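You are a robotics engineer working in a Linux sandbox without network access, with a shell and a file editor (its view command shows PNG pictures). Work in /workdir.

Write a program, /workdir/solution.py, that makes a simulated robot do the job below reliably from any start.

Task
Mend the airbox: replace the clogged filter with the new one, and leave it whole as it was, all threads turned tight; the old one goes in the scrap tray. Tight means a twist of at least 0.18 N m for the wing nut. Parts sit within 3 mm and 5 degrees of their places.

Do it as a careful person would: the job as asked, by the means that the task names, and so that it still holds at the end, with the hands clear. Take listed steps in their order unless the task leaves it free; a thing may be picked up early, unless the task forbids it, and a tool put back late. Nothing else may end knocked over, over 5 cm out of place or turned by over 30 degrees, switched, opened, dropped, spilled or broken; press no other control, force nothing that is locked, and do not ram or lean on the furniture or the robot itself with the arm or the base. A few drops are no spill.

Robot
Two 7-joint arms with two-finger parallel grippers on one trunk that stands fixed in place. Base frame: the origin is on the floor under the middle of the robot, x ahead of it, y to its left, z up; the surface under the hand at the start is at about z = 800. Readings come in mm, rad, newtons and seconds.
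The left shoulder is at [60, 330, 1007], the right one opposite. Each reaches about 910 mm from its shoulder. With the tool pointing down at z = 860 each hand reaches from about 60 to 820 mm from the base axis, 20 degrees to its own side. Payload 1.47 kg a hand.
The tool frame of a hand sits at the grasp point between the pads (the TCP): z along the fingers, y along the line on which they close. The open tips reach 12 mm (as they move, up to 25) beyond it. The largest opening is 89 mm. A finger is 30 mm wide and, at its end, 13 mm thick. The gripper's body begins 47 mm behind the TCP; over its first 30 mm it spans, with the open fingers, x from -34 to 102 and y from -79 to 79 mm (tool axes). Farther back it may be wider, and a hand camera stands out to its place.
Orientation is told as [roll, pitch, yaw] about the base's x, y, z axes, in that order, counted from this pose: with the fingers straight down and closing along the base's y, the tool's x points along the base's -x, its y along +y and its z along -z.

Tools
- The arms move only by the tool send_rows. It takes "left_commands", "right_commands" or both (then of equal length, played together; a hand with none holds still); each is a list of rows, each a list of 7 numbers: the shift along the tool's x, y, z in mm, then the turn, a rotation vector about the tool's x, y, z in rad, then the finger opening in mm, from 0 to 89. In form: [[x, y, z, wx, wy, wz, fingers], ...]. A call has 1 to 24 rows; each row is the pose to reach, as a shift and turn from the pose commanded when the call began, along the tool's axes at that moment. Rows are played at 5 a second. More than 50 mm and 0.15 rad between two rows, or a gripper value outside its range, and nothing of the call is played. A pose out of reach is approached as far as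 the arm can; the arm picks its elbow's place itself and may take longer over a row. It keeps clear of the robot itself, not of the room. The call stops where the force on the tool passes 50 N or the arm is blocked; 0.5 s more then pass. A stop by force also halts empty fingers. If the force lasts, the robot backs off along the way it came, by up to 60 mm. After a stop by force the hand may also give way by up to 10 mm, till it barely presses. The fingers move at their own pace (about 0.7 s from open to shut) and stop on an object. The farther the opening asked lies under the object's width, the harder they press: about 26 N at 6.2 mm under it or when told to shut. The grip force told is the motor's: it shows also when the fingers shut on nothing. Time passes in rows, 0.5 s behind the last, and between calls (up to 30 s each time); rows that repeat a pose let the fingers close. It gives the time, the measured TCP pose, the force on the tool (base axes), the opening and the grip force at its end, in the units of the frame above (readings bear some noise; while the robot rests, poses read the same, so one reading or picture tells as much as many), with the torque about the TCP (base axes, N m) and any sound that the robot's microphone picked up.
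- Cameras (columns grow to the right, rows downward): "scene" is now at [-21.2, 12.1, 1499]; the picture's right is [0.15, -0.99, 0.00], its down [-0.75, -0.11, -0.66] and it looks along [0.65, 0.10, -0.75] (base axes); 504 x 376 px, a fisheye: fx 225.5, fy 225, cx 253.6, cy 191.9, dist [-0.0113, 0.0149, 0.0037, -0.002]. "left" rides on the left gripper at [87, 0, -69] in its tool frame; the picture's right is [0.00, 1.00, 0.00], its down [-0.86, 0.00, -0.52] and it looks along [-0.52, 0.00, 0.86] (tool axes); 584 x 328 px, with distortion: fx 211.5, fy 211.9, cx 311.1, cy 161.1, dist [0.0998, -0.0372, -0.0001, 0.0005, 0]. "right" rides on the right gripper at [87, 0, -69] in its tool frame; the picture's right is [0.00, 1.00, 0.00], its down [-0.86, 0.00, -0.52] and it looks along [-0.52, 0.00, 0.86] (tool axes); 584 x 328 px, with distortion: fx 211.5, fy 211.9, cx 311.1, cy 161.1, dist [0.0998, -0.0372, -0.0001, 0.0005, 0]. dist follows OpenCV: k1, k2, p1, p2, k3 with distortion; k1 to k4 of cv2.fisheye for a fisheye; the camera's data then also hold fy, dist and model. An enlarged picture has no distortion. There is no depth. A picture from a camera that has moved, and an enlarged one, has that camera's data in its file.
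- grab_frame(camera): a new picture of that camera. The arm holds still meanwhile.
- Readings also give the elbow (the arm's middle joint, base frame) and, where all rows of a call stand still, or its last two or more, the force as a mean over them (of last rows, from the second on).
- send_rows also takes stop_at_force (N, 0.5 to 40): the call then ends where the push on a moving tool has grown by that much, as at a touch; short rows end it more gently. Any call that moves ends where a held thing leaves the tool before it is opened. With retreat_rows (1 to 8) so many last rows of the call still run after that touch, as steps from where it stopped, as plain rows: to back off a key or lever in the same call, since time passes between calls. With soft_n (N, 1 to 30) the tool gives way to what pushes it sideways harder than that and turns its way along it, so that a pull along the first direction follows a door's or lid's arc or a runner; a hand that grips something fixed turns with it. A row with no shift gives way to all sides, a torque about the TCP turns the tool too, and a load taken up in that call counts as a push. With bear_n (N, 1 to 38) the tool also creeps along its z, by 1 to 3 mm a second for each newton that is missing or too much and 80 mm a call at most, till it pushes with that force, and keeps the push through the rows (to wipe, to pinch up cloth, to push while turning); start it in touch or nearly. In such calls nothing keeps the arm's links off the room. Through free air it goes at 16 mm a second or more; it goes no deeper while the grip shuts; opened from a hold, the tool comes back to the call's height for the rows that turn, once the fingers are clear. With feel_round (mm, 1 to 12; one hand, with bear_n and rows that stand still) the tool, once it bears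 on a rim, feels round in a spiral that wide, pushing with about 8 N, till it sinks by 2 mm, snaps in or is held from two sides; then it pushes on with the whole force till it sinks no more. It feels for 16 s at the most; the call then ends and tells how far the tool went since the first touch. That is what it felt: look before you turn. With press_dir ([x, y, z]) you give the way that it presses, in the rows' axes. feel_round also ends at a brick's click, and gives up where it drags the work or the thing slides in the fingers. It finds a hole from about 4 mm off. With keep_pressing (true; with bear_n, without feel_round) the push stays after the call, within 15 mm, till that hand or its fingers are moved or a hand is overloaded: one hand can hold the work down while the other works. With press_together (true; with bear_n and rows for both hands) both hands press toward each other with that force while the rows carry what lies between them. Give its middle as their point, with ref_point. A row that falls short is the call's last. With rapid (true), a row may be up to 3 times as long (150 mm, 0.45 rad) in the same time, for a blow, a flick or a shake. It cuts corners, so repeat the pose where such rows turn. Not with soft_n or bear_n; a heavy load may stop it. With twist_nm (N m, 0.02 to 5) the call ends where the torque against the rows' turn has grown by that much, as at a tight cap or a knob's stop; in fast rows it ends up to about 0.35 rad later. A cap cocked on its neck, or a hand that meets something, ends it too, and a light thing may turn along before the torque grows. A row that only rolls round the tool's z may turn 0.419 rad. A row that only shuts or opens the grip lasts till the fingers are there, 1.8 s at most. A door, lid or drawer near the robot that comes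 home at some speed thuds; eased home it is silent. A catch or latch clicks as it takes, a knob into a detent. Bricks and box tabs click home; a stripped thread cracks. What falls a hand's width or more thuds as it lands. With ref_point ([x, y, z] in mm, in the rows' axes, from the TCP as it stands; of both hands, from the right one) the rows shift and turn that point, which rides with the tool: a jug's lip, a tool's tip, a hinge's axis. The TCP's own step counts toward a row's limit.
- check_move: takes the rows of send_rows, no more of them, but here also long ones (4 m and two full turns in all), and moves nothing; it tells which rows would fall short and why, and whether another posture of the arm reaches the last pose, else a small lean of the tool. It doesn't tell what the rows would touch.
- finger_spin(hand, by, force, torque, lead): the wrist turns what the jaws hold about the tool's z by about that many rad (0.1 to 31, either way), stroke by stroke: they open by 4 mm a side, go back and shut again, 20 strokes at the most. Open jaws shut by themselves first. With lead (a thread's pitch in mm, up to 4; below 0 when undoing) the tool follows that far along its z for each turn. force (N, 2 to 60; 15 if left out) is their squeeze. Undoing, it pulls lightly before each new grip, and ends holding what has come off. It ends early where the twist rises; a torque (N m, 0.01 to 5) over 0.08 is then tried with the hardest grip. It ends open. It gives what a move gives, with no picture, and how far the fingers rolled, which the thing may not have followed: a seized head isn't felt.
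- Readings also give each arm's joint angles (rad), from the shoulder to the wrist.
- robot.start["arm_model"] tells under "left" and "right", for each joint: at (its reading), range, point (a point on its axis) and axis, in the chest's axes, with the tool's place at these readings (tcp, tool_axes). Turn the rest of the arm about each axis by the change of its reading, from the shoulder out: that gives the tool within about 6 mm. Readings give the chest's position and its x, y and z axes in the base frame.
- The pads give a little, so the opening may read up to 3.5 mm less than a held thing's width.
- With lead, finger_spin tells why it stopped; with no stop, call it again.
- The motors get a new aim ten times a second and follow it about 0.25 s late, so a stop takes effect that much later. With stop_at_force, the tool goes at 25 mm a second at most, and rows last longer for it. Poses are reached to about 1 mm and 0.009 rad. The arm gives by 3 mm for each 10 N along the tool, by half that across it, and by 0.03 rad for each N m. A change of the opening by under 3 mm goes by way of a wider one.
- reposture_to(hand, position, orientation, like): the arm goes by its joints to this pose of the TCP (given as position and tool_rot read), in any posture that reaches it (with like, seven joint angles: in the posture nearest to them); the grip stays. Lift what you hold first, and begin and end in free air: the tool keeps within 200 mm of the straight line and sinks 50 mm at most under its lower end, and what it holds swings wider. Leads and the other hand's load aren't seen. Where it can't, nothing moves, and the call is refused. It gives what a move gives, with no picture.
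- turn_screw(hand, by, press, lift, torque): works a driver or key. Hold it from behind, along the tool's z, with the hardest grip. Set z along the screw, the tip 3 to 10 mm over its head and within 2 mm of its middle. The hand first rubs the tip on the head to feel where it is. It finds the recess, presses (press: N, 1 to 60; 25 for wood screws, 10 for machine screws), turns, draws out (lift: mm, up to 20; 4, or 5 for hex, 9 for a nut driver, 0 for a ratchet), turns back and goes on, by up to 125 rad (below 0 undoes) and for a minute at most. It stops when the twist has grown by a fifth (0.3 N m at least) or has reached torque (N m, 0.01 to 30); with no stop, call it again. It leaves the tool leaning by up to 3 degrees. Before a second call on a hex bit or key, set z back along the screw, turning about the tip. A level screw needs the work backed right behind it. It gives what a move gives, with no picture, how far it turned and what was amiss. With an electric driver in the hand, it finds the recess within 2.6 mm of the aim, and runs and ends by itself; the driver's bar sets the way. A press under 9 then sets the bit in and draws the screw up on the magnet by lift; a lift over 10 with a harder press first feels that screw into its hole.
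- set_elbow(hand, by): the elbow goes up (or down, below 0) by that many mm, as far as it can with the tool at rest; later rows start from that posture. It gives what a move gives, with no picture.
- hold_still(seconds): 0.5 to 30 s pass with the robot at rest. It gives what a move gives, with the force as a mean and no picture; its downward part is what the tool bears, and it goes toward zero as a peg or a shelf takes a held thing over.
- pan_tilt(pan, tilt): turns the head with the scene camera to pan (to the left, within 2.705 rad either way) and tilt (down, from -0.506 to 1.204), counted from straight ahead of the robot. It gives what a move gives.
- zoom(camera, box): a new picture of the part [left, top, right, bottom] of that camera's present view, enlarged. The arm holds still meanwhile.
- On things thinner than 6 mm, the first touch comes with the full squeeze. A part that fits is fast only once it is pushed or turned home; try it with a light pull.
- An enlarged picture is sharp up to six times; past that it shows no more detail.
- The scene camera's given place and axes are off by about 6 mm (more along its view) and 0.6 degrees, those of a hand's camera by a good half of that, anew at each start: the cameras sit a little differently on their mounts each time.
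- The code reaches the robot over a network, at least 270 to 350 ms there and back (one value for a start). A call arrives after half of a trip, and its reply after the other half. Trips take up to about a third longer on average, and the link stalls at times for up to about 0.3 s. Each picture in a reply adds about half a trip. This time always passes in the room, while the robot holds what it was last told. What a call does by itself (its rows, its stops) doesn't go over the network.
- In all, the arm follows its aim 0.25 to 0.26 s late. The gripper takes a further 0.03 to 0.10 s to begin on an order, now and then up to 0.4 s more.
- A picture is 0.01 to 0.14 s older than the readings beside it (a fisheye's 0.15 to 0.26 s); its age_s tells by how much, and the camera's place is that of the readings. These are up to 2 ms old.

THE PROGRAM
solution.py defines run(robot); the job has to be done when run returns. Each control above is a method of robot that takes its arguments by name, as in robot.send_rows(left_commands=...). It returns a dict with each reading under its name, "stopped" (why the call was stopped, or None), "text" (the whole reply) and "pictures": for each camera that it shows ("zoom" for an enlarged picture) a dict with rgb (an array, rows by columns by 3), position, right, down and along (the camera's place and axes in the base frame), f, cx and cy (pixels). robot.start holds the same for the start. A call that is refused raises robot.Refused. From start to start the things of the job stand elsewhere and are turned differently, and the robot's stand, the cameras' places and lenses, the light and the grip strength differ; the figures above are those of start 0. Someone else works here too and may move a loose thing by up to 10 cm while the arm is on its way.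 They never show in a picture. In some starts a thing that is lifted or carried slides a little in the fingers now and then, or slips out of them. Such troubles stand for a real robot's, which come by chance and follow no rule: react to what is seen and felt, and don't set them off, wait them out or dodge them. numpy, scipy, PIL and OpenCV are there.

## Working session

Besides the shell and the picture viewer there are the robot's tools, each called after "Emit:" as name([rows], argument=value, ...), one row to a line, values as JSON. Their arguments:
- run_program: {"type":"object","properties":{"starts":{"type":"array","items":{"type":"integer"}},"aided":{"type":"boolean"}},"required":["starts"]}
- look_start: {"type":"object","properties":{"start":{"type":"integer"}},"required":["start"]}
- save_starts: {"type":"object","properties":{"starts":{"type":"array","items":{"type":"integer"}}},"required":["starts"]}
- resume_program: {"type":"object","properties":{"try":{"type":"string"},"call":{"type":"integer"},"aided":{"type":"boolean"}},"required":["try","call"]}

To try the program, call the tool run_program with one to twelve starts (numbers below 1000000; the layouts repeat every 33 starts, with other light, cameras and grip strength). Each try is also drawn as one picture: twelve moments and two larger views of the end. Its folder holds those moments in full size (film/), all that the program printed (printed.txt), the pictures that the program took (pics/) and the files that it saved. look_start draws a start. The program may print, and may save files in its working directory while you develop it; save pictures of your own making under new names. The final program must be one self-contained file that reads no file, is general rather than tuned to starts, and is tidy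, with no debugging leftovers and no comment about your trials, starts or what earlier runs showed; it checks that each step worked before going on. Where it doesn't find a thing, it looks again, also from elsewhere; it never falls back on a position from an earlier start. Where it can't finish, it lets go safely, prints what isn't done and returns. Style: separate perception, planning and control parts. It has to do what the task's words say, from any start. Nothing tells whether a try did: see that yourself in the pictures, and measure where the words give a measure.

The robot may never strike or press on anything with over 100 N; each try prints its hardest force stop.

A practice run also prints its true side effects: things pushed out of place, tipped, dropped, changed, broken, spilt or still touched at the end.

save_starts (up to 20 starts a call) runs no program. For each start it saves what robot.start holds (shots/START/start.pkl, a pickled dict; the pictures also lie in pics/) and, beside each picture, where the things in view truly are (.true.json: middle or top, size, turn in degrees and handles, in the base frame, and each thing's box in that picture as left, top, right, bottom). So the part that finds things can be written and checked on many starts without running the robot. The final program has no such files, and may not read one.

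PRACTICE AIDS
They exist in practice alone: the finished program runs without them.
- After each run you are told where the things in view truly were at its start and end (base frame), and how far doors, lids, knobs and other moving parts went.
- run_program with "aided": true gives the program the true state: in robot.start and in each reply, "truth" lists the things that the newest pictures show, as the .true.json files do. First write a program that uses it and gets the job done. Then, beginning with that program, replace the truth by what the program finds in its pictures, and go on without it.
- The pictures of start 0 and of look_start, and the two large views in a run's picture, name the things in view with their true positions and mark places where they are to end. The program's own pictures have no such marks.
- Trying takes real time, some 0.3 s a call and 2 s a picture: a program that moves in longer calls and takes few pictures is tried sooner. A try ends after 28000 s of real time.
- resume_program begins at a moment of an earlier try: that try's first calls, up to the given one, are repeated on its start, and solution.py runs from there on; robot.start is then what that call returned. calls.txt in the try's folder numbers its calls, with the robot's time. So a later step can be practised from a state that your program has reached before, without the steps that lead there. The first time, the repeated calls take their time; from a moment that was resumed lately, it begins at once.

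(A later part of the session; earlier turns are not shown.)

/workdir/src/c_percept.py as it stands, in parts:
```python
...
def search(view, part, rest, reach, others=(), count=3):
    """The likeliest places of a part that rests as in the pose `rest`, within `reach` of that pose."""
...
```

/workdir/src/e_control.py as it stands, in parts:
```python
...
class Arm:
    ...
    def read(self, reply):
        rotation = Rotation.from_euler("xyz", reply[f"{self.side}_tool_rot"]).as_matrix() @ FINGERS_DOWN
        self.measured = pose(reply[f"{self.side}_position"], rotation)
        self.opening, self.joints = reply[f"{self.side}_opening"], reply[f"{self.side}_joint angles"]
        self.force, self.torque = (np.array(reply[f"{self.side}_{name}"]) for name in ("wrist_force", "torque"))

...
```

View /workdir/runs/034_start132/film.png

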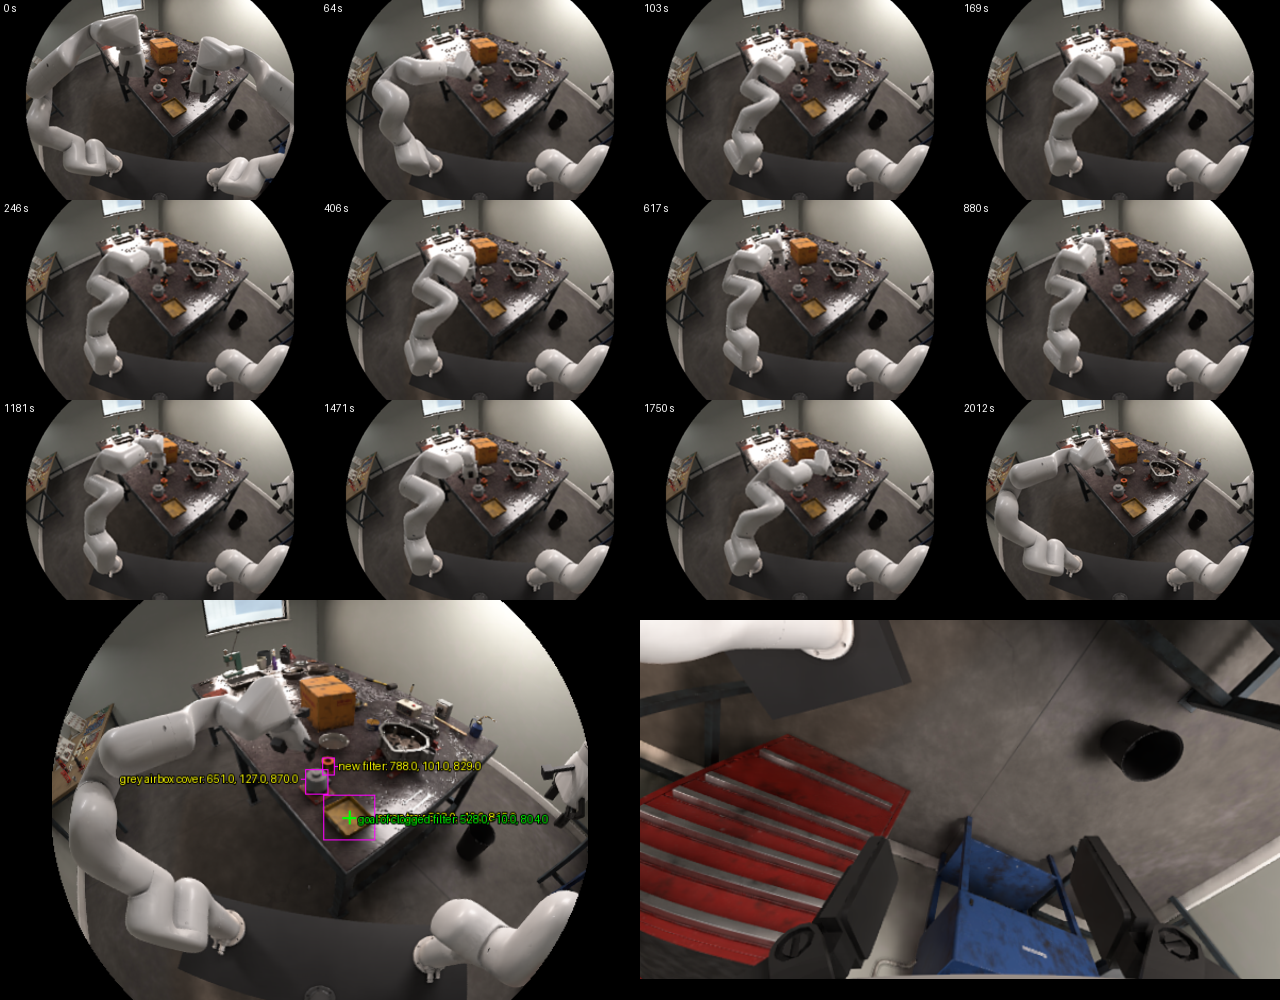

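```bash
cd /workdir && awk '$1>=111 && $1<=223' runs/034_start132/log.txt | cut -c1-200; echo; awk '$1>=112 && $1<=215' runs/034_start131/log.txt | sed -E 's/ q \[.*//' | cut -c1-180
```

```text
111 259.7    TOOK wing nut g0 tilt 0 wind -1.6 stretch 0.89 open 14.9 F [ 1.9 -0.7 -0.1] q [0.504, 0.562, -0.241, 1.36, 0.136, 1.232, -1.635]
113 266.5     ! send_rows stopped in row 14 (left hand): the held thing left the tool; the commanded pose is now the measured one ['heard: thud']
113 266.5     EXC put Astray the wing nut slipped out of the fingers
122 308.8    pin wing nut [643.8 151.3 913.3 y26 t94.3] 0.23 guess [648.9 151.4 915.5 y20 t93.7] TRUE[825 242 795 y163 t122]@122
128 332.6    pin wing nut [664.5 137.1 902.5 y-52 t86.6] 0.30 guess [636.1 148.0 900.8 y22 t89.4] TRUE[825 242 795 y163 t122]@128
137 389.8    pin wing nut [661.2 189.3 801.4 y93 t1.5] 0.28 guess [660.7 189.9 800.0 y173 t0.0] TRUE[825 242 795 y163 t122]@137
143 413.6    pin wing nut [639.2 142.2 899.3 y41 t89.2] 0.26 guess [618.5 147.1 900.7 y75 t92.8] TRUE[825 242 795 y163 t122]@143
153 476.4    pin wing nut [626.2 136.2 902.3 y72 t87.4] 0.24 guess [628.4 142.1 900.3 y58 t89.3] TRUE[825 242 795 y163 t122]@153
159 499.4    pin wing nut [625.4 135.6 906.1 y67 t91.9] 0.21 guess [628.2 141.6 901.1 y58 t90.0] TRUE[825 242 795 y163 t122]@159
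168 554.8    pin wing nut [680.4 207.3 821.2 y-93 t178.3] 0.05 guess [688.6 225.5 809.3 y92 t93.4] TRUE[825 242 795 y163 t122]@168
174 572.0    pin wing nut [657.8 190.3 816.7 y-86 t174.4] 0.35 guess [660.2 190.4 800.1 y175 t0.0] TRUE[825 242 795 y163 t122]@174
183 623.0    pin wing nut [823.9 234.2 812.4 y162 t121.5] 0.66 guess [823.7 233.4 812.2 y162 t121.8] TRUE[825 242 795 y163 t122]@183
183 623.0   find wing nut [823.9 234.2 811.2 y162 t121.5] TRUE[825 242 795 y163 t122]@183
187 657.2     measure wing nut [823.0 233.9 811.2 y163 t121.4] 0.73 guess [823.9 234.2 811.2 y162 t121.5] TRUE[825 242 795 y163 t122]@187
191 665.4     measure wing nut [822.4 233.9 811.4 y164 t121.5] 0.68 guess [823.0 233.9 811.2 y163 t121.4] TRUE[825 242 795 y163 t122]@191
193 670.4    TOOK wing nut g5 tilt 133 wind 0.4 stretch 0.91 open 12.5 F [0.1 0.7 5.5] q [0.517, 1.009, -0.553, 1.246, 0.374, 0.522, 0.297]
194 674.0     in_hand wing nut d [0. 0. 0.] rot [0. 0. 0.] [751.8 247.3 900.9 y140 t121.4] 0.00 open 12.5 TRUE[756 258 884 y154 t89]@194
197 681.6     touch z 830.2 of 821.8 F [-0.3  0.5 -0.4] TRUE[756 258 795 y154 t89]@197
199 684.5     PUT wing nut [751.8 247.3 810.9 y140 t121.4] TRUE[755 258 796 y154 t90]@199
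209 727.7     pin wing nut [751.3 249.7 808.8 y154 t91.8] 0.61 guess [751.9 250.4 811.7 y154 t92.9] TRUE[755 258 796 y154 t90]@209
209 727.7    find wing nut [751.3 249.7 807.8 y154 t91.8] TRUE[755 258 796 y154 t90]@209
213 755.1     measure wing nut [751.9 249.6 807.7 y154 t91.8] 0.69 guess [751.3 249.7 807.8 y154 t91.8] TRUE[755 258 796 y154 t90]@213
217 763.0     measure wing nut [751.5 249.6 807.6 y154 t91.8] 0.75 guess [751.9 249.6 807.7 y154 t91.8] TRUE[755 258 796 y154 t90]@217
218 766.5     touch z 825.0 of 823.4 F [0.5 0.5 0.5] 
219 767.9    TOOK wing nut g4 tilt 100 wind 1.2 stretch 0.95 open 37.2 F [-0.6  0.6  2.6] q [0.438, 1.038, -0.59, 1.011, 0.4, 1.157, 1.084]
220 771.4     ! send_rows stopped in row 6 (left hand): the held thing left the tool; the commanded pose is now the measured one ['heard: thud']
220 771.4     EXC put Astray the wing nut slipped out of the fingers
221 772.5     JUMP wing nut [491.0, 331.0, 117.0] -> [529.0, 178.0, 9.0] tilt 0
221 772.5     ! send_rows  ['heard: thud']

114 275.8     measure wing nut [370.2 348.9 914.1 y82 t0.0] 0.59 guess [370.0 349.5 914.0 y82 t0.0] TRUE[370 350 914 y82 t0]@114
115 279.3    TOOK wing nut g0 tilt 0 wind 1.4 stretch 0.46 open 14.8 F [-0.4 -0.2 -0.4]
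117 285.2     ! send_rows stopped in row 4 (left hand): the held thing left the tool; the commanded pose is now the measured one 
117 285.2     EXC put Astray the wing nut slipped out of the fingers
126 327.7    pin wing nut [369.0 350.5 914.6 y85 t1.4] 0.56 guess [369.2 350.3 913.5 y83 t0.0] TRUE[370 350 914 y84 t0]@126
126 327.7   find wing nut [369.0 350.5 914.6 y85 t0.0] TRUE[370 350 914 y84 t0]@126
130 358.5     measure wing nut [369.6 350.1 914.6 y84 t0.0] 0.63 guess [369.0 350.5 914.6 y85 t0.0] TRUE[370 350 914 y84 t0]@130
134 365.3     measure wing nut [369.7 349.8 914.5 y84 t0.0] 0.61 guess [369.6 350.1 914.6 y84 t0.0] TRUE[370 350 914 y84 t0]@134
135 368.9    TOOK wing nut g0 tilt 10 wind 1.4 stretch 0.45 open 14.9 F [ 0.2 -1.   0.8]
138 373.3     PUT wing nut [369.7 349.8 914.5 y84 t0.0] TRUE[370 350 914 y85 t0]@138
138 373.3     EXC put Stuck the wing nut doesn't come off
147 392.3   pin wing nut [370.0 348.6 914.4 y86 t1.4] 0.58 guess [370.2 349.5 913.9 y86 t0.0] TRUE[370 350 914 y85 t0]@147
147 392.3  find wing nut [370.0 348.6 914.4 y86 t0.0] TRUE[370 350 914 y85 t0]@147
150 411.3    measure wing nut [369.8 348.5 914.5 y85 t0.1] 0.61 guess [370.4 349.9 914.4 y0 t0.0] TRUE[370 350 914 y85 t0]@150
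156 423.7   stroke 0.15 z 941.1 True open 14.9 F [ 0.7  0.6 -0.6] T -0.01 TRUE[370 350 914 y85 t0]@156
158 426.7   free True
163 433.9   measure wing nut [369.2 349.9 913.6 y84 t0.1] 0.62 guess [370.4 349.9 914.1 y0 t0.0] TRUE[370 350 914 y84 t0]@163
167 451.5     measure wing nut [369.8 349.6 914.0 y84 t0.0] 0.60 guess [370.4 349.9 914.1 y84 t0.0] TRUE[370 350 914 y84 t0]@167
171 457.9     measure wing nut [369.5 349.5 914.1 y84 t0.0] 0.59 guess [369.8 349.6 914.0 y84 t0.0] TRUE[370 350 914 y84 t0]@171
172 461.5    TOOK wing nut g0 tilt 0 wind 1.4 stretch 0.46 open 15.0 F [-1.   0.5 -0.8]
175 465.9     PUT wing nut [369.5 349.5 914.1 y84 t0.0] TRUE[370 350 914 y84 t0]@175
175 465.9     EXC put Stuck the wing nut doesn't come off
184 484.2   pin wing nut [369.0 349.2 912.5 y85 t1.1] 0.59 guess [370.0 349.9 913.7 y84 t0.0] TRUE[370 350 914 y84 t0]@184
184 484.2  find wing nut [369.0 349.2 912.5 y85 t0.0] TRUE[370 350 914 y84 t0]@184
187 501.4    measure wing nut [368.8 349.6 912.9 y84 t0.1] 0.65 guess [370.4 349.9 912.5 y0 t0.0] TRUE[370 350 914 y84 t0]@187
193 514.2   stroke 0.16 z 941.1 True open 15.0 F [-2.4 -0.3  0.2] T -0.07 TRUE[370 350 914 y85 t0]@193
195 516.9   free True
200 524.3   measure wing nut [369.5 350.1 913.4 y84 t0.1] 0.60 guess [370.4 349.9 914.1 y0 t0.0] TRUE[370 350 914 y84 t0]@200
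204 540.5     measure wing nut [370.3 349.8 914.0 y84 t0.0] 0.60 guess [370.4 349.9 914.1 y84 t0.0] TRUE[370 350 914 y84 t0]@204
208 546.6     measure wing nut [369.7 349.2 914.1 y84 t0.0] 0.63 guess [370.3 349.8 914.0 y84 t0.0] TRUE[370 350 914 y84 t0]@208
209 549.9    TOOK wing nut g0 tilt 0 wind 1.4 stretch 0.46 open 14.7 F [-1.9 -0.8 -0.6]
212 556.0     in_hand wing nut d [-0.29 -0.02 -0.29] rot [-0.02  0.3  -0.05] [343.3 502.4 890.3 y31 t0.3] 0.55 open 14.7 TRUE[344 502 890 y31 t0]@212
215 565.0     touch z 826.6 of 818.7 F [ 0.5 -0.1 -0.1] TRUE[344 503 800 y31 t0]@215
```

```bash
cd /workdir && awk '$1>=215 && $1<=300' runs/034_start129/log.txt | sed -E 's/ q \[.*//' | cut -c1-180; echo;  awk '$1>=228 && $1<=275' runs/034_start126/log.txt | sed -E 's/ q \[.*//' | cut -c1-180
```

```text
218 465.5     touch z 918.5 of 912.9 F [-0.7  1.2 -0.7] TRUE[616 21 831 y-137 t0]@218
220 468.2     PUT cover [615.6 21.4 831.1 y0 t0.0] TRUE[616 21 831 y-137 t0]@220
222 469.2    measure cover [615.8 21.9 831.6 y0 t0.3] 0.63 guess [615.6 21.4 831.1 y0 t0.0] TRUE[616 21 831 y-137 t0]@222
226 478.9     measure wing nut [661.5 148.3 800.1 y-17 t0.0] 0.77 guess [661.2 148.6 800.1 y-17 t0.0] TRUE[662 148 800 y-17 t0]@226
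230 486.8     measure wing nut [660.1 148.1 800.4 y-17 t0.0] 0.75 guess [661.5 148.3 800.1 y-17 t0.0] TRUE[662 148 800 y-17 t0]@230
232 491.3    TOOK wing nut g0 tilt 0 wind 0.0 stretch 0.86 open 14.7 F [-0.3  0.3  0.2]
234 494.2     in_hand wing nut d [0. 0. 0.] rot [0. 0. 0.] [615.6 21.4 939.1 y-17 t0.0] 0.42 open 14.7 TRUE[619 20 940 y-17 t0]@234
239 503.4     touch z 946.9 of 936.1 F [-0.4  0.5  0.2] TRUE[618 21 921 y-17 t2]@239
240 505.4     touch z 945.3 of 936.1 F [-0.4  0.3 -0.3] TRUE[620 20 915 y-18 t15]@240
243 509.3     PUT wing nut [615.6 21.4 914.1 y-17 t0.0] TRUE[624 19 902 y-23 t58]@243
245 510.3    measure wing nut [623.7 19.1 914.6 y-18 t1.0] 0.55 guess [615.6 21.4 914.1 y-17 t0.0] TRUE[624 19 902 y-23 t58]@245
249 519.9     measure wing nut [624.0 19.5 914.7 y-19 t0.0] 0.50 guess [623.7 19.1 914.6 y-18 t0.0] TRUE[624 19 902 y-23 t58]@249
253 525.9     measure wing nut None 0.26 guess [624.0 19.5 914.7 y-19 t0.0] TRUE[624 19 902 y-23 t58]@253
254 529.3    TOOK wing nut g0 tilt 0 wind 0.2 stretch 0.92 open 15.2 F [-0.2  0.7  0.8]
257 532.1     in_hand wing nut d [-2.38  0.05 -2.97] rot [ -0.21 -26.5   -0.87] [613.3 22.2 942.1 y-18 t26.5] 0.53 open 15.2 TRUE[617 20 927 y-19 t58]@257
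261 540.4     touch z 947.3 of 939.1 F [ 0.7 -0.5  0.6] TRUE[616 21 915 y-19 t32]@261
263 541.5     in_hand wing nut d [ 0.  0. -0.] rot [0. 0. 0.] [615.6 21.3 927.1 y-19 t0.1] 0.63 open 15.2 TRUE[616 21 917 y-19 t32]@263
266 548.0     touch z 947.0 of 939.1 F [ 0.5 -0.2  0.4] TRUE[618 20 913 y-20 t31]@266
268 549.1     in_hand wing nut d [ 0.  0. -0.] rot [0. 0. 0.] [617.8 20.2 927.2 y-19 t0.4] 0.62 open 15.2 TRUE[617 21 917 y-20 t32]@268
271 555.0     touch z 949.5 of 939.1 F [-0.9 -0.5  0. ] TRUE[615 22 915 y-20 t32]@271
273 556.0     in_hand wing nut d [ 0.  0. -0.] rot [0. 0. 0.] [614.1 22.3 927.1 y-19 t0.3] 0.62 open 15.2 TRUE[614 22 915 y-20 t32]@273
276 562.1     touch z 948.7 of 939.1 F [ 0.8 -0.6  1.1] TRUE[616 20 915 y-20 t31]@276
278 563.2     in_hand wing nut d [ 0.  0. -0.] rot [0. 0. 0.] [616.7 19.0 927.2 y-19 t0.5] 0.63 open 15.2 TRUE[615 21 916 y-20 t32]@278
281 569.2     touch z 948.7 of 939.1 F [ 0.6 -1.1  1.5] TRUE[617 22 915 y-20 t31]@281
283 570.2     in_hand wing nut d [ 0.  0. -0.] rot [0. 0. 0.] [616.1 21.7 927.2 y-19 t0.5] 0.63 open 15.2 TRUE[616 23 915 y-20 t32]@283
286 576.2     touch z 950.0 of 939.1 F [-0.9 -1.1  0.7] TRUE[615 21 915 y-19 t32]@286
288 577.2     in_hand wing nut d [ 0.  0. -0.] rot [0. 0. 0.] [615.2 21.4 927.1 y-19 t0.3] 0.64 open 15.2 TRUE[615 21 915 y-20 t32]@288
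291 584.0     touch z 940.8 of 939.1 F [ 0.6 -0.3  0. ] TRUE[619 20 907 y-20 t32]@291
293 585.0     in_hand wing nut d [ 0. -0. -0.] rot [0. 0. 0.] [619.0 20.7 927.1 y-19 t0.2] 0.63 open 15.2 TRUE[619 21 916 y-20 t32]@293
296 591.2     touch z 948.4 of 939.1 F [ 0.4 -0.1  0.7] TRUE[616 24 915 y-19 t31]@296
298 592.1     in_hand wing nut d [0. 0. 0.] rot [0. 0. 0.] [615.8 24.6 927.1 y-18 t0.3] 0.62 open 15.2 TRUE[617 25 916 y-19 t31]@298

229 515.4     measure wing nut [433.3 475.4 800.0 y19 t0.0] 0.75 guess [434.7 474.9 800.0 y19 t0.0] TRUE[434 476 800 y19 t0]@229
233 523.1     measure wing nut [432.1 474.2 800.3 y18 t0.0] 0.77 guess [433.3 475.4 800.0 y19 t0.0] TRUE[434 476 800 y19 t0]@233
235 527.5    TOOK wing nut g0 tilt 0 wind -0.0 stretch 0.51 open 14.6 F [ 0.  -0.8  0.4]
237 530.5     in_hand wing nut d [0.1  0.26 0.08] rot [-0.02 -0.21 -0.11] [369.7 349.6 938.9 y19 t0.2] 0.54 open 14.6 TRUE[370 351 940 y19 t0]@237
241 537.9     touch z 946.6 of 943.5 F [-1.   0.1  1. ] TRUE[371 351 920 y19 t0]@241
243 538.9     in_hand wing nut d [0. 0. 0.] rot [0. 0. 0.] [369.6 349.6 927.0 y19 t0.2] 0.59 open 14.6 TRUE[371 351 928 y19 t0]@243
246 545.4     touch z 947.7 of 943.5 F [-0.3 -0.9  0.3] TRUE[373 351 921 y19 t1]@246
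248 546.5     in_hand wing nut d [-0.07  0.05 -0.02] rot [-0.01 -0.69 -0.28] [371.1 349.9 927.0 y19 t0.9] 0.63 open 14.6 TRUE[373 350 928 y19 t1]@248
251 553.1     touch z 946.6 of 943.5 F [ 0.5 -0.6  0.1] TRUE[370 352 921 y19 t0]@251
253 554.1     in_hand wing nut d [ 0. -0.  0.] rot [0. 0. 0.] [368.8 350.9 927.0 y19 t0.3] 0.61 open 14.6 TRUE[371 352 926 y19 t0]@253
256 560.7     touch z 946.2 of 943.5 F [-1.2  1.5  0.3] TRUE[371 349 920 y19 t0]@256
258 561.7     in_hand wing nut d [ 0. -0.  0.] rot [0. 0. 0.] [370.7 348.5 927.0 y19 t0.1] 0.62 open 14.6 TRUE[371 350 928 y19 t0]@258
261 568.2     touch z 946.5 of 943.5 F [-0.4  0.7  1.2] TRUE[372 351 921 y19 t0]@261
263 569.2     in_hand wing nut d [ 0. -0.  0.] rot [0. 0. 0.] [370.7 350.2 927.0 y19 t0.1] 0.57 open 14.6 TRUE[371 352 928 y19 t0]@263
267 577.7     touch z 940.1 of 936.0 F [ 0.3 -0.2  0.3] TRUE[370 350 914 y19 t0]@267
269 580.5     PUT wing nut [369.5 349.8 914.0 y19 t0.0] TRUE[370 350 914 y19 t0]@269
271 581.5    measure wing nut [369.6 349.4 913.6 y19 t0.2] 0.55 guess [369.5 349.8 914.0 y19 t0.0] TRUE[370 350 914 y19 t0]@271
274 585.6    measure wing nut [370.7 349.6 913.7 y19 t0.1] 0.66 guess [369.5 349.8 913.6 y0 t0.0] TRUE[370 350 914 y19 t0]@274
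```

```bash
cd /workdir && cat > ms.py <<'E'
import glob,re,sys,numpy as np
F=r'(-?[\d.]+)'
for d in sorted(glob.glob('runs/*_start*')):
    n=int(d[5:8])
    if n<int(sys.argv[1]): continue
    try: L=open(d+'/log.txt').read().split('\n')
    except: continue
    ms=[]
    for i,l in enumerate(L):
        m=re.search(r'measure wing nut \['+F+' '+F+' '+F+' y'+F+' t'+F+r'\] '+F+r'.*TRUE\['+F+' '+F+' '+F,l)
        if m: ms.append(list(map(float,m.groups())))
        t=re.search(r'TOOK wing nut g0 tilt (\d+) wind '+F,l)
        if t and len(ms)>1 and ms[-1][2]<805:
            a,b=ms[-2],ms[-1]; u=np.array([np.cos(np.radians(a[3])),np.sin(np.radians(a[3]))]); u*=np.sign(u[0]); v=np.array([-u[1],u[0]])
            e1=np.array(a[:2])-a[6:8]; e2=np.array(b[:2])-b[6:8]
            h=re.search(r'in_hand wing nut d \[(.*?)\] rot \[(.*?)\] \['+F+' '+F+' '+F+r'.*?\] '+F+r'.*TRUE\['+F+' '+F,L[i+1])
            if not h: continue
            eh=np.array([float(h[3])-float(h[7]),float(h[4])-float(h[8])])
            miss=0
            for k in L[i+2:]:
                if 'PUT' in k or 'EXC' in k: break
                miss+='in_hand' in k
            print(d[5:].ljust(13),'t%2s w%4s'%(t[1],t[2]),'e1 %4.1f %4.1f  e2 %4.1f %4.1f dz %4.1f  hand %4.1f %4.1f'%(e1@u,e1@v,e2@u,e2@v,b[2]-800,eh@u,eh@v),'s',h[6],'d',h[1].split()[0],'miss',miss)
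E
python3 ms.py 28; grep -c Stuck runs/0{2[5-9],3}*/log.txt | grep -v ':0'
```

```text
028_start101  t 0 w-0.0 e1 -0.2 -0.7  e2 -1.2 -1.1 dz -0.1  hand  0.0 -1.2 s 0.43 d -0.33 miss 0
028_start103  t 0 w-1.4 e1  0.2  0.1  e2  0.0 -0.1 dz -0.2  hand  0.2  2.1 s 0.56 d 0. miss 0
028_start104  t20 w 0.1 e1 -0.1 -0.5  e2 -0.4 -0.2 dz  0.0  hand  0.2  1.0 s 0.62 d -0.03 miss 1
028_start106  t 0 w-0.0 e1  0.3  0.4  e2 -0.3  0.2 dz -0.1  hand  0.2  0.3 s 0.50 d -0.35 miss 0
028_start107  t 0 w-0.0 e1 -0.9 -0.4  e2 -3.1 -1.2 dz  0.1  hand -2.9 -1.5 s 0.44 d -0.22 miss 2
028_start108  t 0 w-0.2 e1 -0.1  0.3  e2 -0.6  0.1 dz -0.1  hand -0.5  0.6 s 0.54 d -0.3 miss 0
028_start109  t 0 w-0.0 e1 -0.2 -0.3  e2 -1.9 -0.3 dz  0.0  hand -2.0  0.3 s 0.60 d -0.15 miss 2
028_start110  t 0 w-0.0 e1 -0.8 -0.9  e2 -0.9 -0.1 dz  0.0  hand -1.2  1.1 s 0.57 d -0.11 miss 2
028_start111  t 0 w-0.0 e1  0.9 -0.4  e2  1.4  0.4 dz -0.2  hand  0.8 -1.2 s 0.58 d 0.05 miss 0
032_start105  t10 w-0.0 e1  0.4 -0.8  e2 -1.1 -1.2 dz  0.2  hand -0.8 -2.0 s 0.48 d -0.22 miss 0
032_start112  t 0 w 0.0 e1  0.6  0.2  e2 -0.2  0.5 dz  0.0  hand -1.0 -1.0 s 0.52 d -0.43 miss 2
032_start113  t 0 w 0.0 e1 -0.1 -0.1  e2  0.1 -0.1 dz -0.1  hand -0.6 -1.2 s 0.66 d 0.13 miss 0
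032_start114  t10 w 0.0 e1 -0.5 -0.9  e2 -0.9 -0.5 dz  0.0  hand -0.4 -0.2 s 0.66 d -0.25 miss 3
032_start115  t 0 w-0.0 e1  0.0  1.2  e2 -1.3  0.5 dz  0.0  hand  0.8  0.6 s 0.44 d -0.37 miss 0
032_start116  t 0 w-0.0 e1 -0.1 -0.3  e2  0.0 -0.8 dz  0.0  hand -1.5 -1.1 s 0.58 d 0. miss 0
032_start117  t 0 w 0.0 e1 -1.0 -0.8  e2 -0.7  0.2 dz -0.1  hand -1.7 -0.9 s 0.52 d 0. miss 2
032_start118  t 0 w 0.0 e1 -0.2  1.0  e2 -1.0  0.8 dz  0.1  hand -0.5  1.4 s 0.51 d -0.44 miss 0
032_start119  t 0 w-0.0 e1  0.2 -0.5  e2 -1.8 -0.4 dz  0.1  hand -1.3 -1.0 s 0.58 d 0. miss 0
032_start120  t 0 w 0.0 e1  0.4 -0.8  e2  0.1 -0.2 dz -0.1  hand  1.5 -1.1 s 0.40 d -0.28 miss 2
032_start121  t20 w 0.5 e1  0.2 -0.5  e2  0.5 -2.1 dz  0.0  hand -1.2  0.8 s 0.46 d -0.54 miss 0
032_start122  t 0 w-0.0 e1 -0.2  0.3  e2 -0.3  0.5 dz  0.1  hand  1.2  1.2 s 0.64 d -0.14 miss 8
034_start123  t 0 w-0.0 e1 -1.2 -1.5  e2 -0.9 -0.5 dz -0.1  hand -0.8 -2.6 s 0.68 d 0.01 miss 0
034_start124  t 0 w-0.0 e1 -0.1 -0.1  e2 -1.4  0.4 dz  0.1  hand -3.1 -1.8 s 0.54 d 0. miss 0
034_start125  t20 w 0.1 e1 -0.5  0.6  e2 -0.9  0.3 dz  0.0  hand -0.3 -0.1 s 0.34 d -0.34 miss 0
034_start126  t 0 w-0.0 e1 -0.9 -0.3  e2 -2.4 -1.1 dz  0.3  hand -0.7 -1.2 s 0.54 d 0.1 miss 5
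034_start128  t 0 w 0.0 e1 -0.1 -0.8  e2 -1.0  0.0 dz  0.0  hand -0.1  0.2 s 0.52 d -0.56 miss 0
034_start129  t 0 w 0.0 e1 -0.6  0.1  e2 -1.8 -0.5 dz  0.4  hand -3.7  0.3 s 0.42 d 0. miss 0
034_start130  t 0 w 0.5 e1 -0.2  0.4  e2 -0.4  0.7 dz  0.0  hand -0.9 -0.4 s 0.70 d -0.22 miss 0
034_start131  t 0 w-0.0 e1  0.3  0.5  e2 -0.6 -0.4 dz  0.1  hand  0.3 -0.3 s 0.55 d 0. miss 0
034_start133  t 0 w 0.0 e1 -0.0  0.3  e2 -0.4  0.7 dz  0.1  hand  1.5 -1.6 s 0.53 d -0.39 miss 0
034_start134  t 0 w-0.0 e1  0.1 -0.3  e2  0.1 -1.0 dz -0.1  hand  0.4  0.5 s 0.47 d 0. miss 0
runs/025_start12/log.txt:1
runs/025_start32/log.txt:1
runs/028_start103/log.txt:1
runs/032_start121/log.txt:1
runs/034_start131/log.txt:2
```

```bash
cd /workdir && for d in 025_start12 025_start32 028_start103 032_start121; do echo == $d; grep -B9 -A12 Stuck runs/$d/log.txt | grep -v "pin \|measure" | sed -E 's/ q \[.*//; s/ +/ /g' | cut -c1-150; done; awk '$1>=298 && $1<=345' runs/034_start129/log.txt | sed -E 's/ q \[.*//; s/ +/ /g' | cut -c1-150
```

```text
== 025_start12
 95 217.8 stroke 3.14 z 941.0 True open 14.9 F [-0.2 0.9 -0.3] T 0.02 TRUE[370 350 914 y-99 t0]@95
 97 220.5 free False
 99 227.3 stroke 3.14 z 941.5 True open 14.6 F [-0.9 0. 0.6] T 0.04 TRUE[370 350 914 y80 t0]@99
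101 230.0 free True
115 253.3 TOOK wing nut g0 tilt 0 wind 1.3 stretch 0.46 open 14.7 F [ 0.6 -0.8 0. ]
118 257.9 PUT wing nut [369.6 349.4 914.1 y80 t0.0] TRUE[370 350 914 y82 t0]@118
118 257.9 EXC put Stuck the wing nut doesn't come off
127 272.2 find wing nut [371.3 349.8 918.8 y84 t0.0] TRUE[370 350 914 y82 t0]@127
136 292.6 stroke 0.20 z 941.0 True open 15.2 F [-0.5 2. -0.1] T -0.05 TRUE[370 350 914 y84 t0]@136
138 295.3 free True
152 318.8 TOOK wing nut g0 tilt 0 wind 1.4 stretch 0.46 open 14.8 F [ 0.5 0.6 -0.1]
155 324.9 in_hand wing nut d [-0.09 -0.14 -0.08] rot [-0.03 0.17 0.36] [486.9 282.7 890.1 y-7 t0.2] 0.46 open 14.8 TRUE[488 282 890 y-6 t0]@155
158 333.8 touch z 826.9 of 818.9 F [ 1. 0.5 -0.1] TRUE[488 282 800 y-6 t0]@158
160 336.9 PUT wing nut [487.0 282.6 800.0 y-6 t0.0] TRUE[488 282 800 y-6 t0]@160
== 025_start32
 95 219.9 stroke 3.14 z 941.0 True open 14.7 F [-0.7 -3.2 1.7] T -0.01 TRUE[370 350 914 y-102 t0]@95
 97 222.6 free False
 99 229.3 stroke 3.14 z 941.5 True open 15.1 F [1. 0.3 0.4] T 0.0 TRUE[370 350 914 y78 t0]@99
101 232.0 free True
115 255.2 TOOK wing nut g0 tilt 0 wind 1.3 stretch 0.46 open 14.7 F [ 3.5 -1. 0.6]
118 259.6 PUT wing nut [370.4 349.7 914.0 y77 t0.0] TRUE[370 350 914 y78 t0]@118
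118 259.6 EXC put Stuck the wing nut doesn't come off
127 274.5 find wing nut [369.9 350.5 913.9 y77 t0.0] TRUE[370 350 914 y78 t0]@127
136 295.0 stroke 0.29 z 941.1 True open 14.6 F [-0.2 0.6 2.5] T -0.01 TRUE[370 350 914 y79 t0]@136
138 297.9 free True
152 321.4 TOOK wing nut g0 tilt 0 wind 1.3 stretch 0.46 open 15.1 F [0.5 0.6 0.7]
155 327.3 INJECT wing nut at r 40 z 128 -> r 31 moved 9 TRUE[400 340 892 y60 t0]@155
155 327.3 EXC put Astray the wing nut slipped out of the fingers
== 028_start103
 95 205.1 stroke 3.14 z 940.9 True open 15.1 F [0. 0.1 0.4] T -0.01 TRUE[520 350 914 y-88 t0]@95
 97 207.7 free False
 99 214.3 stroke 3.14 z 941.4 True open 15.0 F [-0.2 0.6 -0.3] T -0.01 TRUE[520 350 914 y93 t0]@99
101 217.0 free True
115 240.5 TOOK wing nut g0 tilt 0 wind 1.6 stretch 0.65 open 15.1 F [-1.2 0.4 0. ]
118 244.6 PUT wing nut [520.2 350.0 913.9 y92 t0.0] TRUE[520 350 914 y90 t0]@118
118 244.6 EXC put Stuck the wing nut doesn't come off
127 287.0 find wing nut [519.3 348.6 912.9 y92 t0.0] TRUE[520 350 914 y90 t0]@127
136 307.5 stroke 0.06 z 940.9 True open 14.8 F [ 4. -0.4 -0.1] T -0.07 TRUE[520 350 914 y93 t0]@136
137 309.1 JUMP wing nut [520.0, 350.0, 923.0] -> [519.0, 350.0, 929.0] tilt 0
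138 310.2 JUMP wing nut [519.0, 350.0, 929.0] -> [520.0, 350.0, 923.0] tilt 0
138 310.2 free True
152 334.2 TOOK wing nut g0 tilt 0 wind 1.6 stretch 0.65 open 14.9 F [-3.1 -0.3 1.2]
== 032_start121
 80 180.3 stroke 3.14 z 937.8 True open 15.0 F [-2.6 -0.1 1.4] T -0.02 TRUE[651 -85 911 y114 t0]@80
 82 186.5 stroke 3.14 z 938.3 True open 14.9 F [-2. 2.2 -0.6] T -0.01 TRUE[651 -85 911 y-65 t0]@82
 84 192.8 stroke 3.14 z 938.8 True open 14.7 F [-1.2 -1.2 4.1] T 0.01 TRUE[651 -85 912 y115 t0]@84
 86 195.4 free True
100 221.0 TOOK wing nut g0 tilt 0 wind -1.5 stretch 0.91 open 15.0 F [1.6 0.5 0.2]
103 225.3 PUT wing nut [650.8 -85.6 912.3 y114 t0.0] TRUE[651 -85 912 y115 t0]@103
103 225.3 EXC put Stuck the wing nut doesn't come off
112 267.4 find wing nut [650.2 -83.7 909.9 y114 t0.0] TRUE[651 -85 912 y115 t0]@112
121 292.8 stroke 3.12 z 939.0 True open 14.7 F [-2.6 -1.8 4.4] T -0.01 TRUE[651 -85 912 y-67 t0]@121
123 299.6 stroke 3.14 z 939.5 True open 14.7 F [1.1 2. 0.2] T -0.02 TRUE[651 -85 913 y113 t0]@123
125 306.1 stroke 3.14 z 940.0 True open 15.0 F [-3.4 0.2 0.9] T 0.0 TRUE[651 -85 913 y-67 t0]@125
127 312.3 stroke 3.14 z 940.5 True open 14.8 F [-1.9 -0.6 4.8] T -0.05 TRUE[651 -85 914 y114 t0]@127
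129 314.9 free False
131 321.3 stroke 3.14 z 941.0 True open 15.0 F [-1.3 1. 1.7] T 0.01 TRUE[651 -85 914 y-67 t0]@131
133 324.0 free True
298 592.1 in_hand wing nut d [0. 0. 0.] rot [0. 0. 0.] [615.8 24.6 927.1 y-18 t0.3] 0.62 open 15.2 TRUE[617 25 916 y-19 t31]@298
301 598.2 touch z 949.6 of 939.1 F [ 0. -0.1 1.2] TRUE[613 22 915 y-19 t32]@301
303 599.2 in_hand wing nut d [-8.07 -0.07 3.08] rot [ 0.18 -22.91 1.01] [608.0 23.9 920.7 y-19 t23.1] 0.74 open 15.2 TRUE[613 22 915 y-19 t32]@303
305 604.1 in_hand wing nut d [ 0. 0. -0.] rot [0. 0. 0.] [615.6 21.4 941.3 y-19 t0.0] 0.73 open 15.2 TRUE[617 22 945 y-20 t8]@305
312 616.9 PUT wing nut [615.6 21.4 914.1 y-19 t0.0] TRUE[615 21 914 y-14 t0]@312
314 617.9 measure wing nut [613.9 21.4 913.1 y-14 t0.0] 0.64 guess [615.6 21.4 914.1 y-19 t0.0] TRUE[615 21 914 y-14 t0]@314
317 623.4 measure wing nut [615.0 21.2 915.1 y-14 t0.2] 0.51 guess [615.6 21.4 913.1 y0 t0.0] TRUE[615 21 914 y-14 t0]@317
323 634.3 stroke -1.84 z 939.6 True open 14.5 F [-3.5 3.1 3.1] T 0.02 TRUE[615 21 914 y-119 t0]@323
325 641.6 stroke -3.14 z 939.1 True open 15.0 F [-0.8 -0.9 2.6] T 0.03 TRUE[615 21 913 y61 t0]@325
329 648.9 free False
330 652.0 stroke -3.14 z 939.8 True open 14.9 F [-4.8 0.7 0.4] T 0.0 TRUE[615 21 913 y-119 t0]@330
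332 658.9 stroke -3.14 z 939.3 True open 14.9 F [-1.6 -0.3 0.8] T -0.02 TRUE[615 21 912 y61 t0]@332
334 665.3 stroke -3.14 z 938.8 True open 14.6 F [-2.3 0.1 3.4] T -0.03 TRUE[615 21 912 y-119 t0]@334
336 671.3 stroke -3.14 z 938.3 True open 14.9 F [-3.1 0.4 1.4] T -0.01 TRUE[615 21 911 y61 t0]@336
338 677.8 stroke -3.14 z 937.8 True open 14.9 F [-2.6 -1. -0.4] T -0.01 TRUE[615 21 911 y-118 t0]@338
340 683.9 stroke -3.14 z 937.3 True open 14.9 F [-4.2 -0.8 2.2] T 0.08 TRUE[615 21 910 y62 t0]@340
342 690.8 stroke -3.14 z 936.8 True open 14.9 F [-2.2 0.5 2.1] T -0.05 TRUE[615 21 910 y-119 t0]@342
344 697.1 stroke -3.14 z 936.3 True open 14.6 F [-2.2 2.6 0.4] T 0.0 TRUE[615 21 909 y61 t0]@344
```

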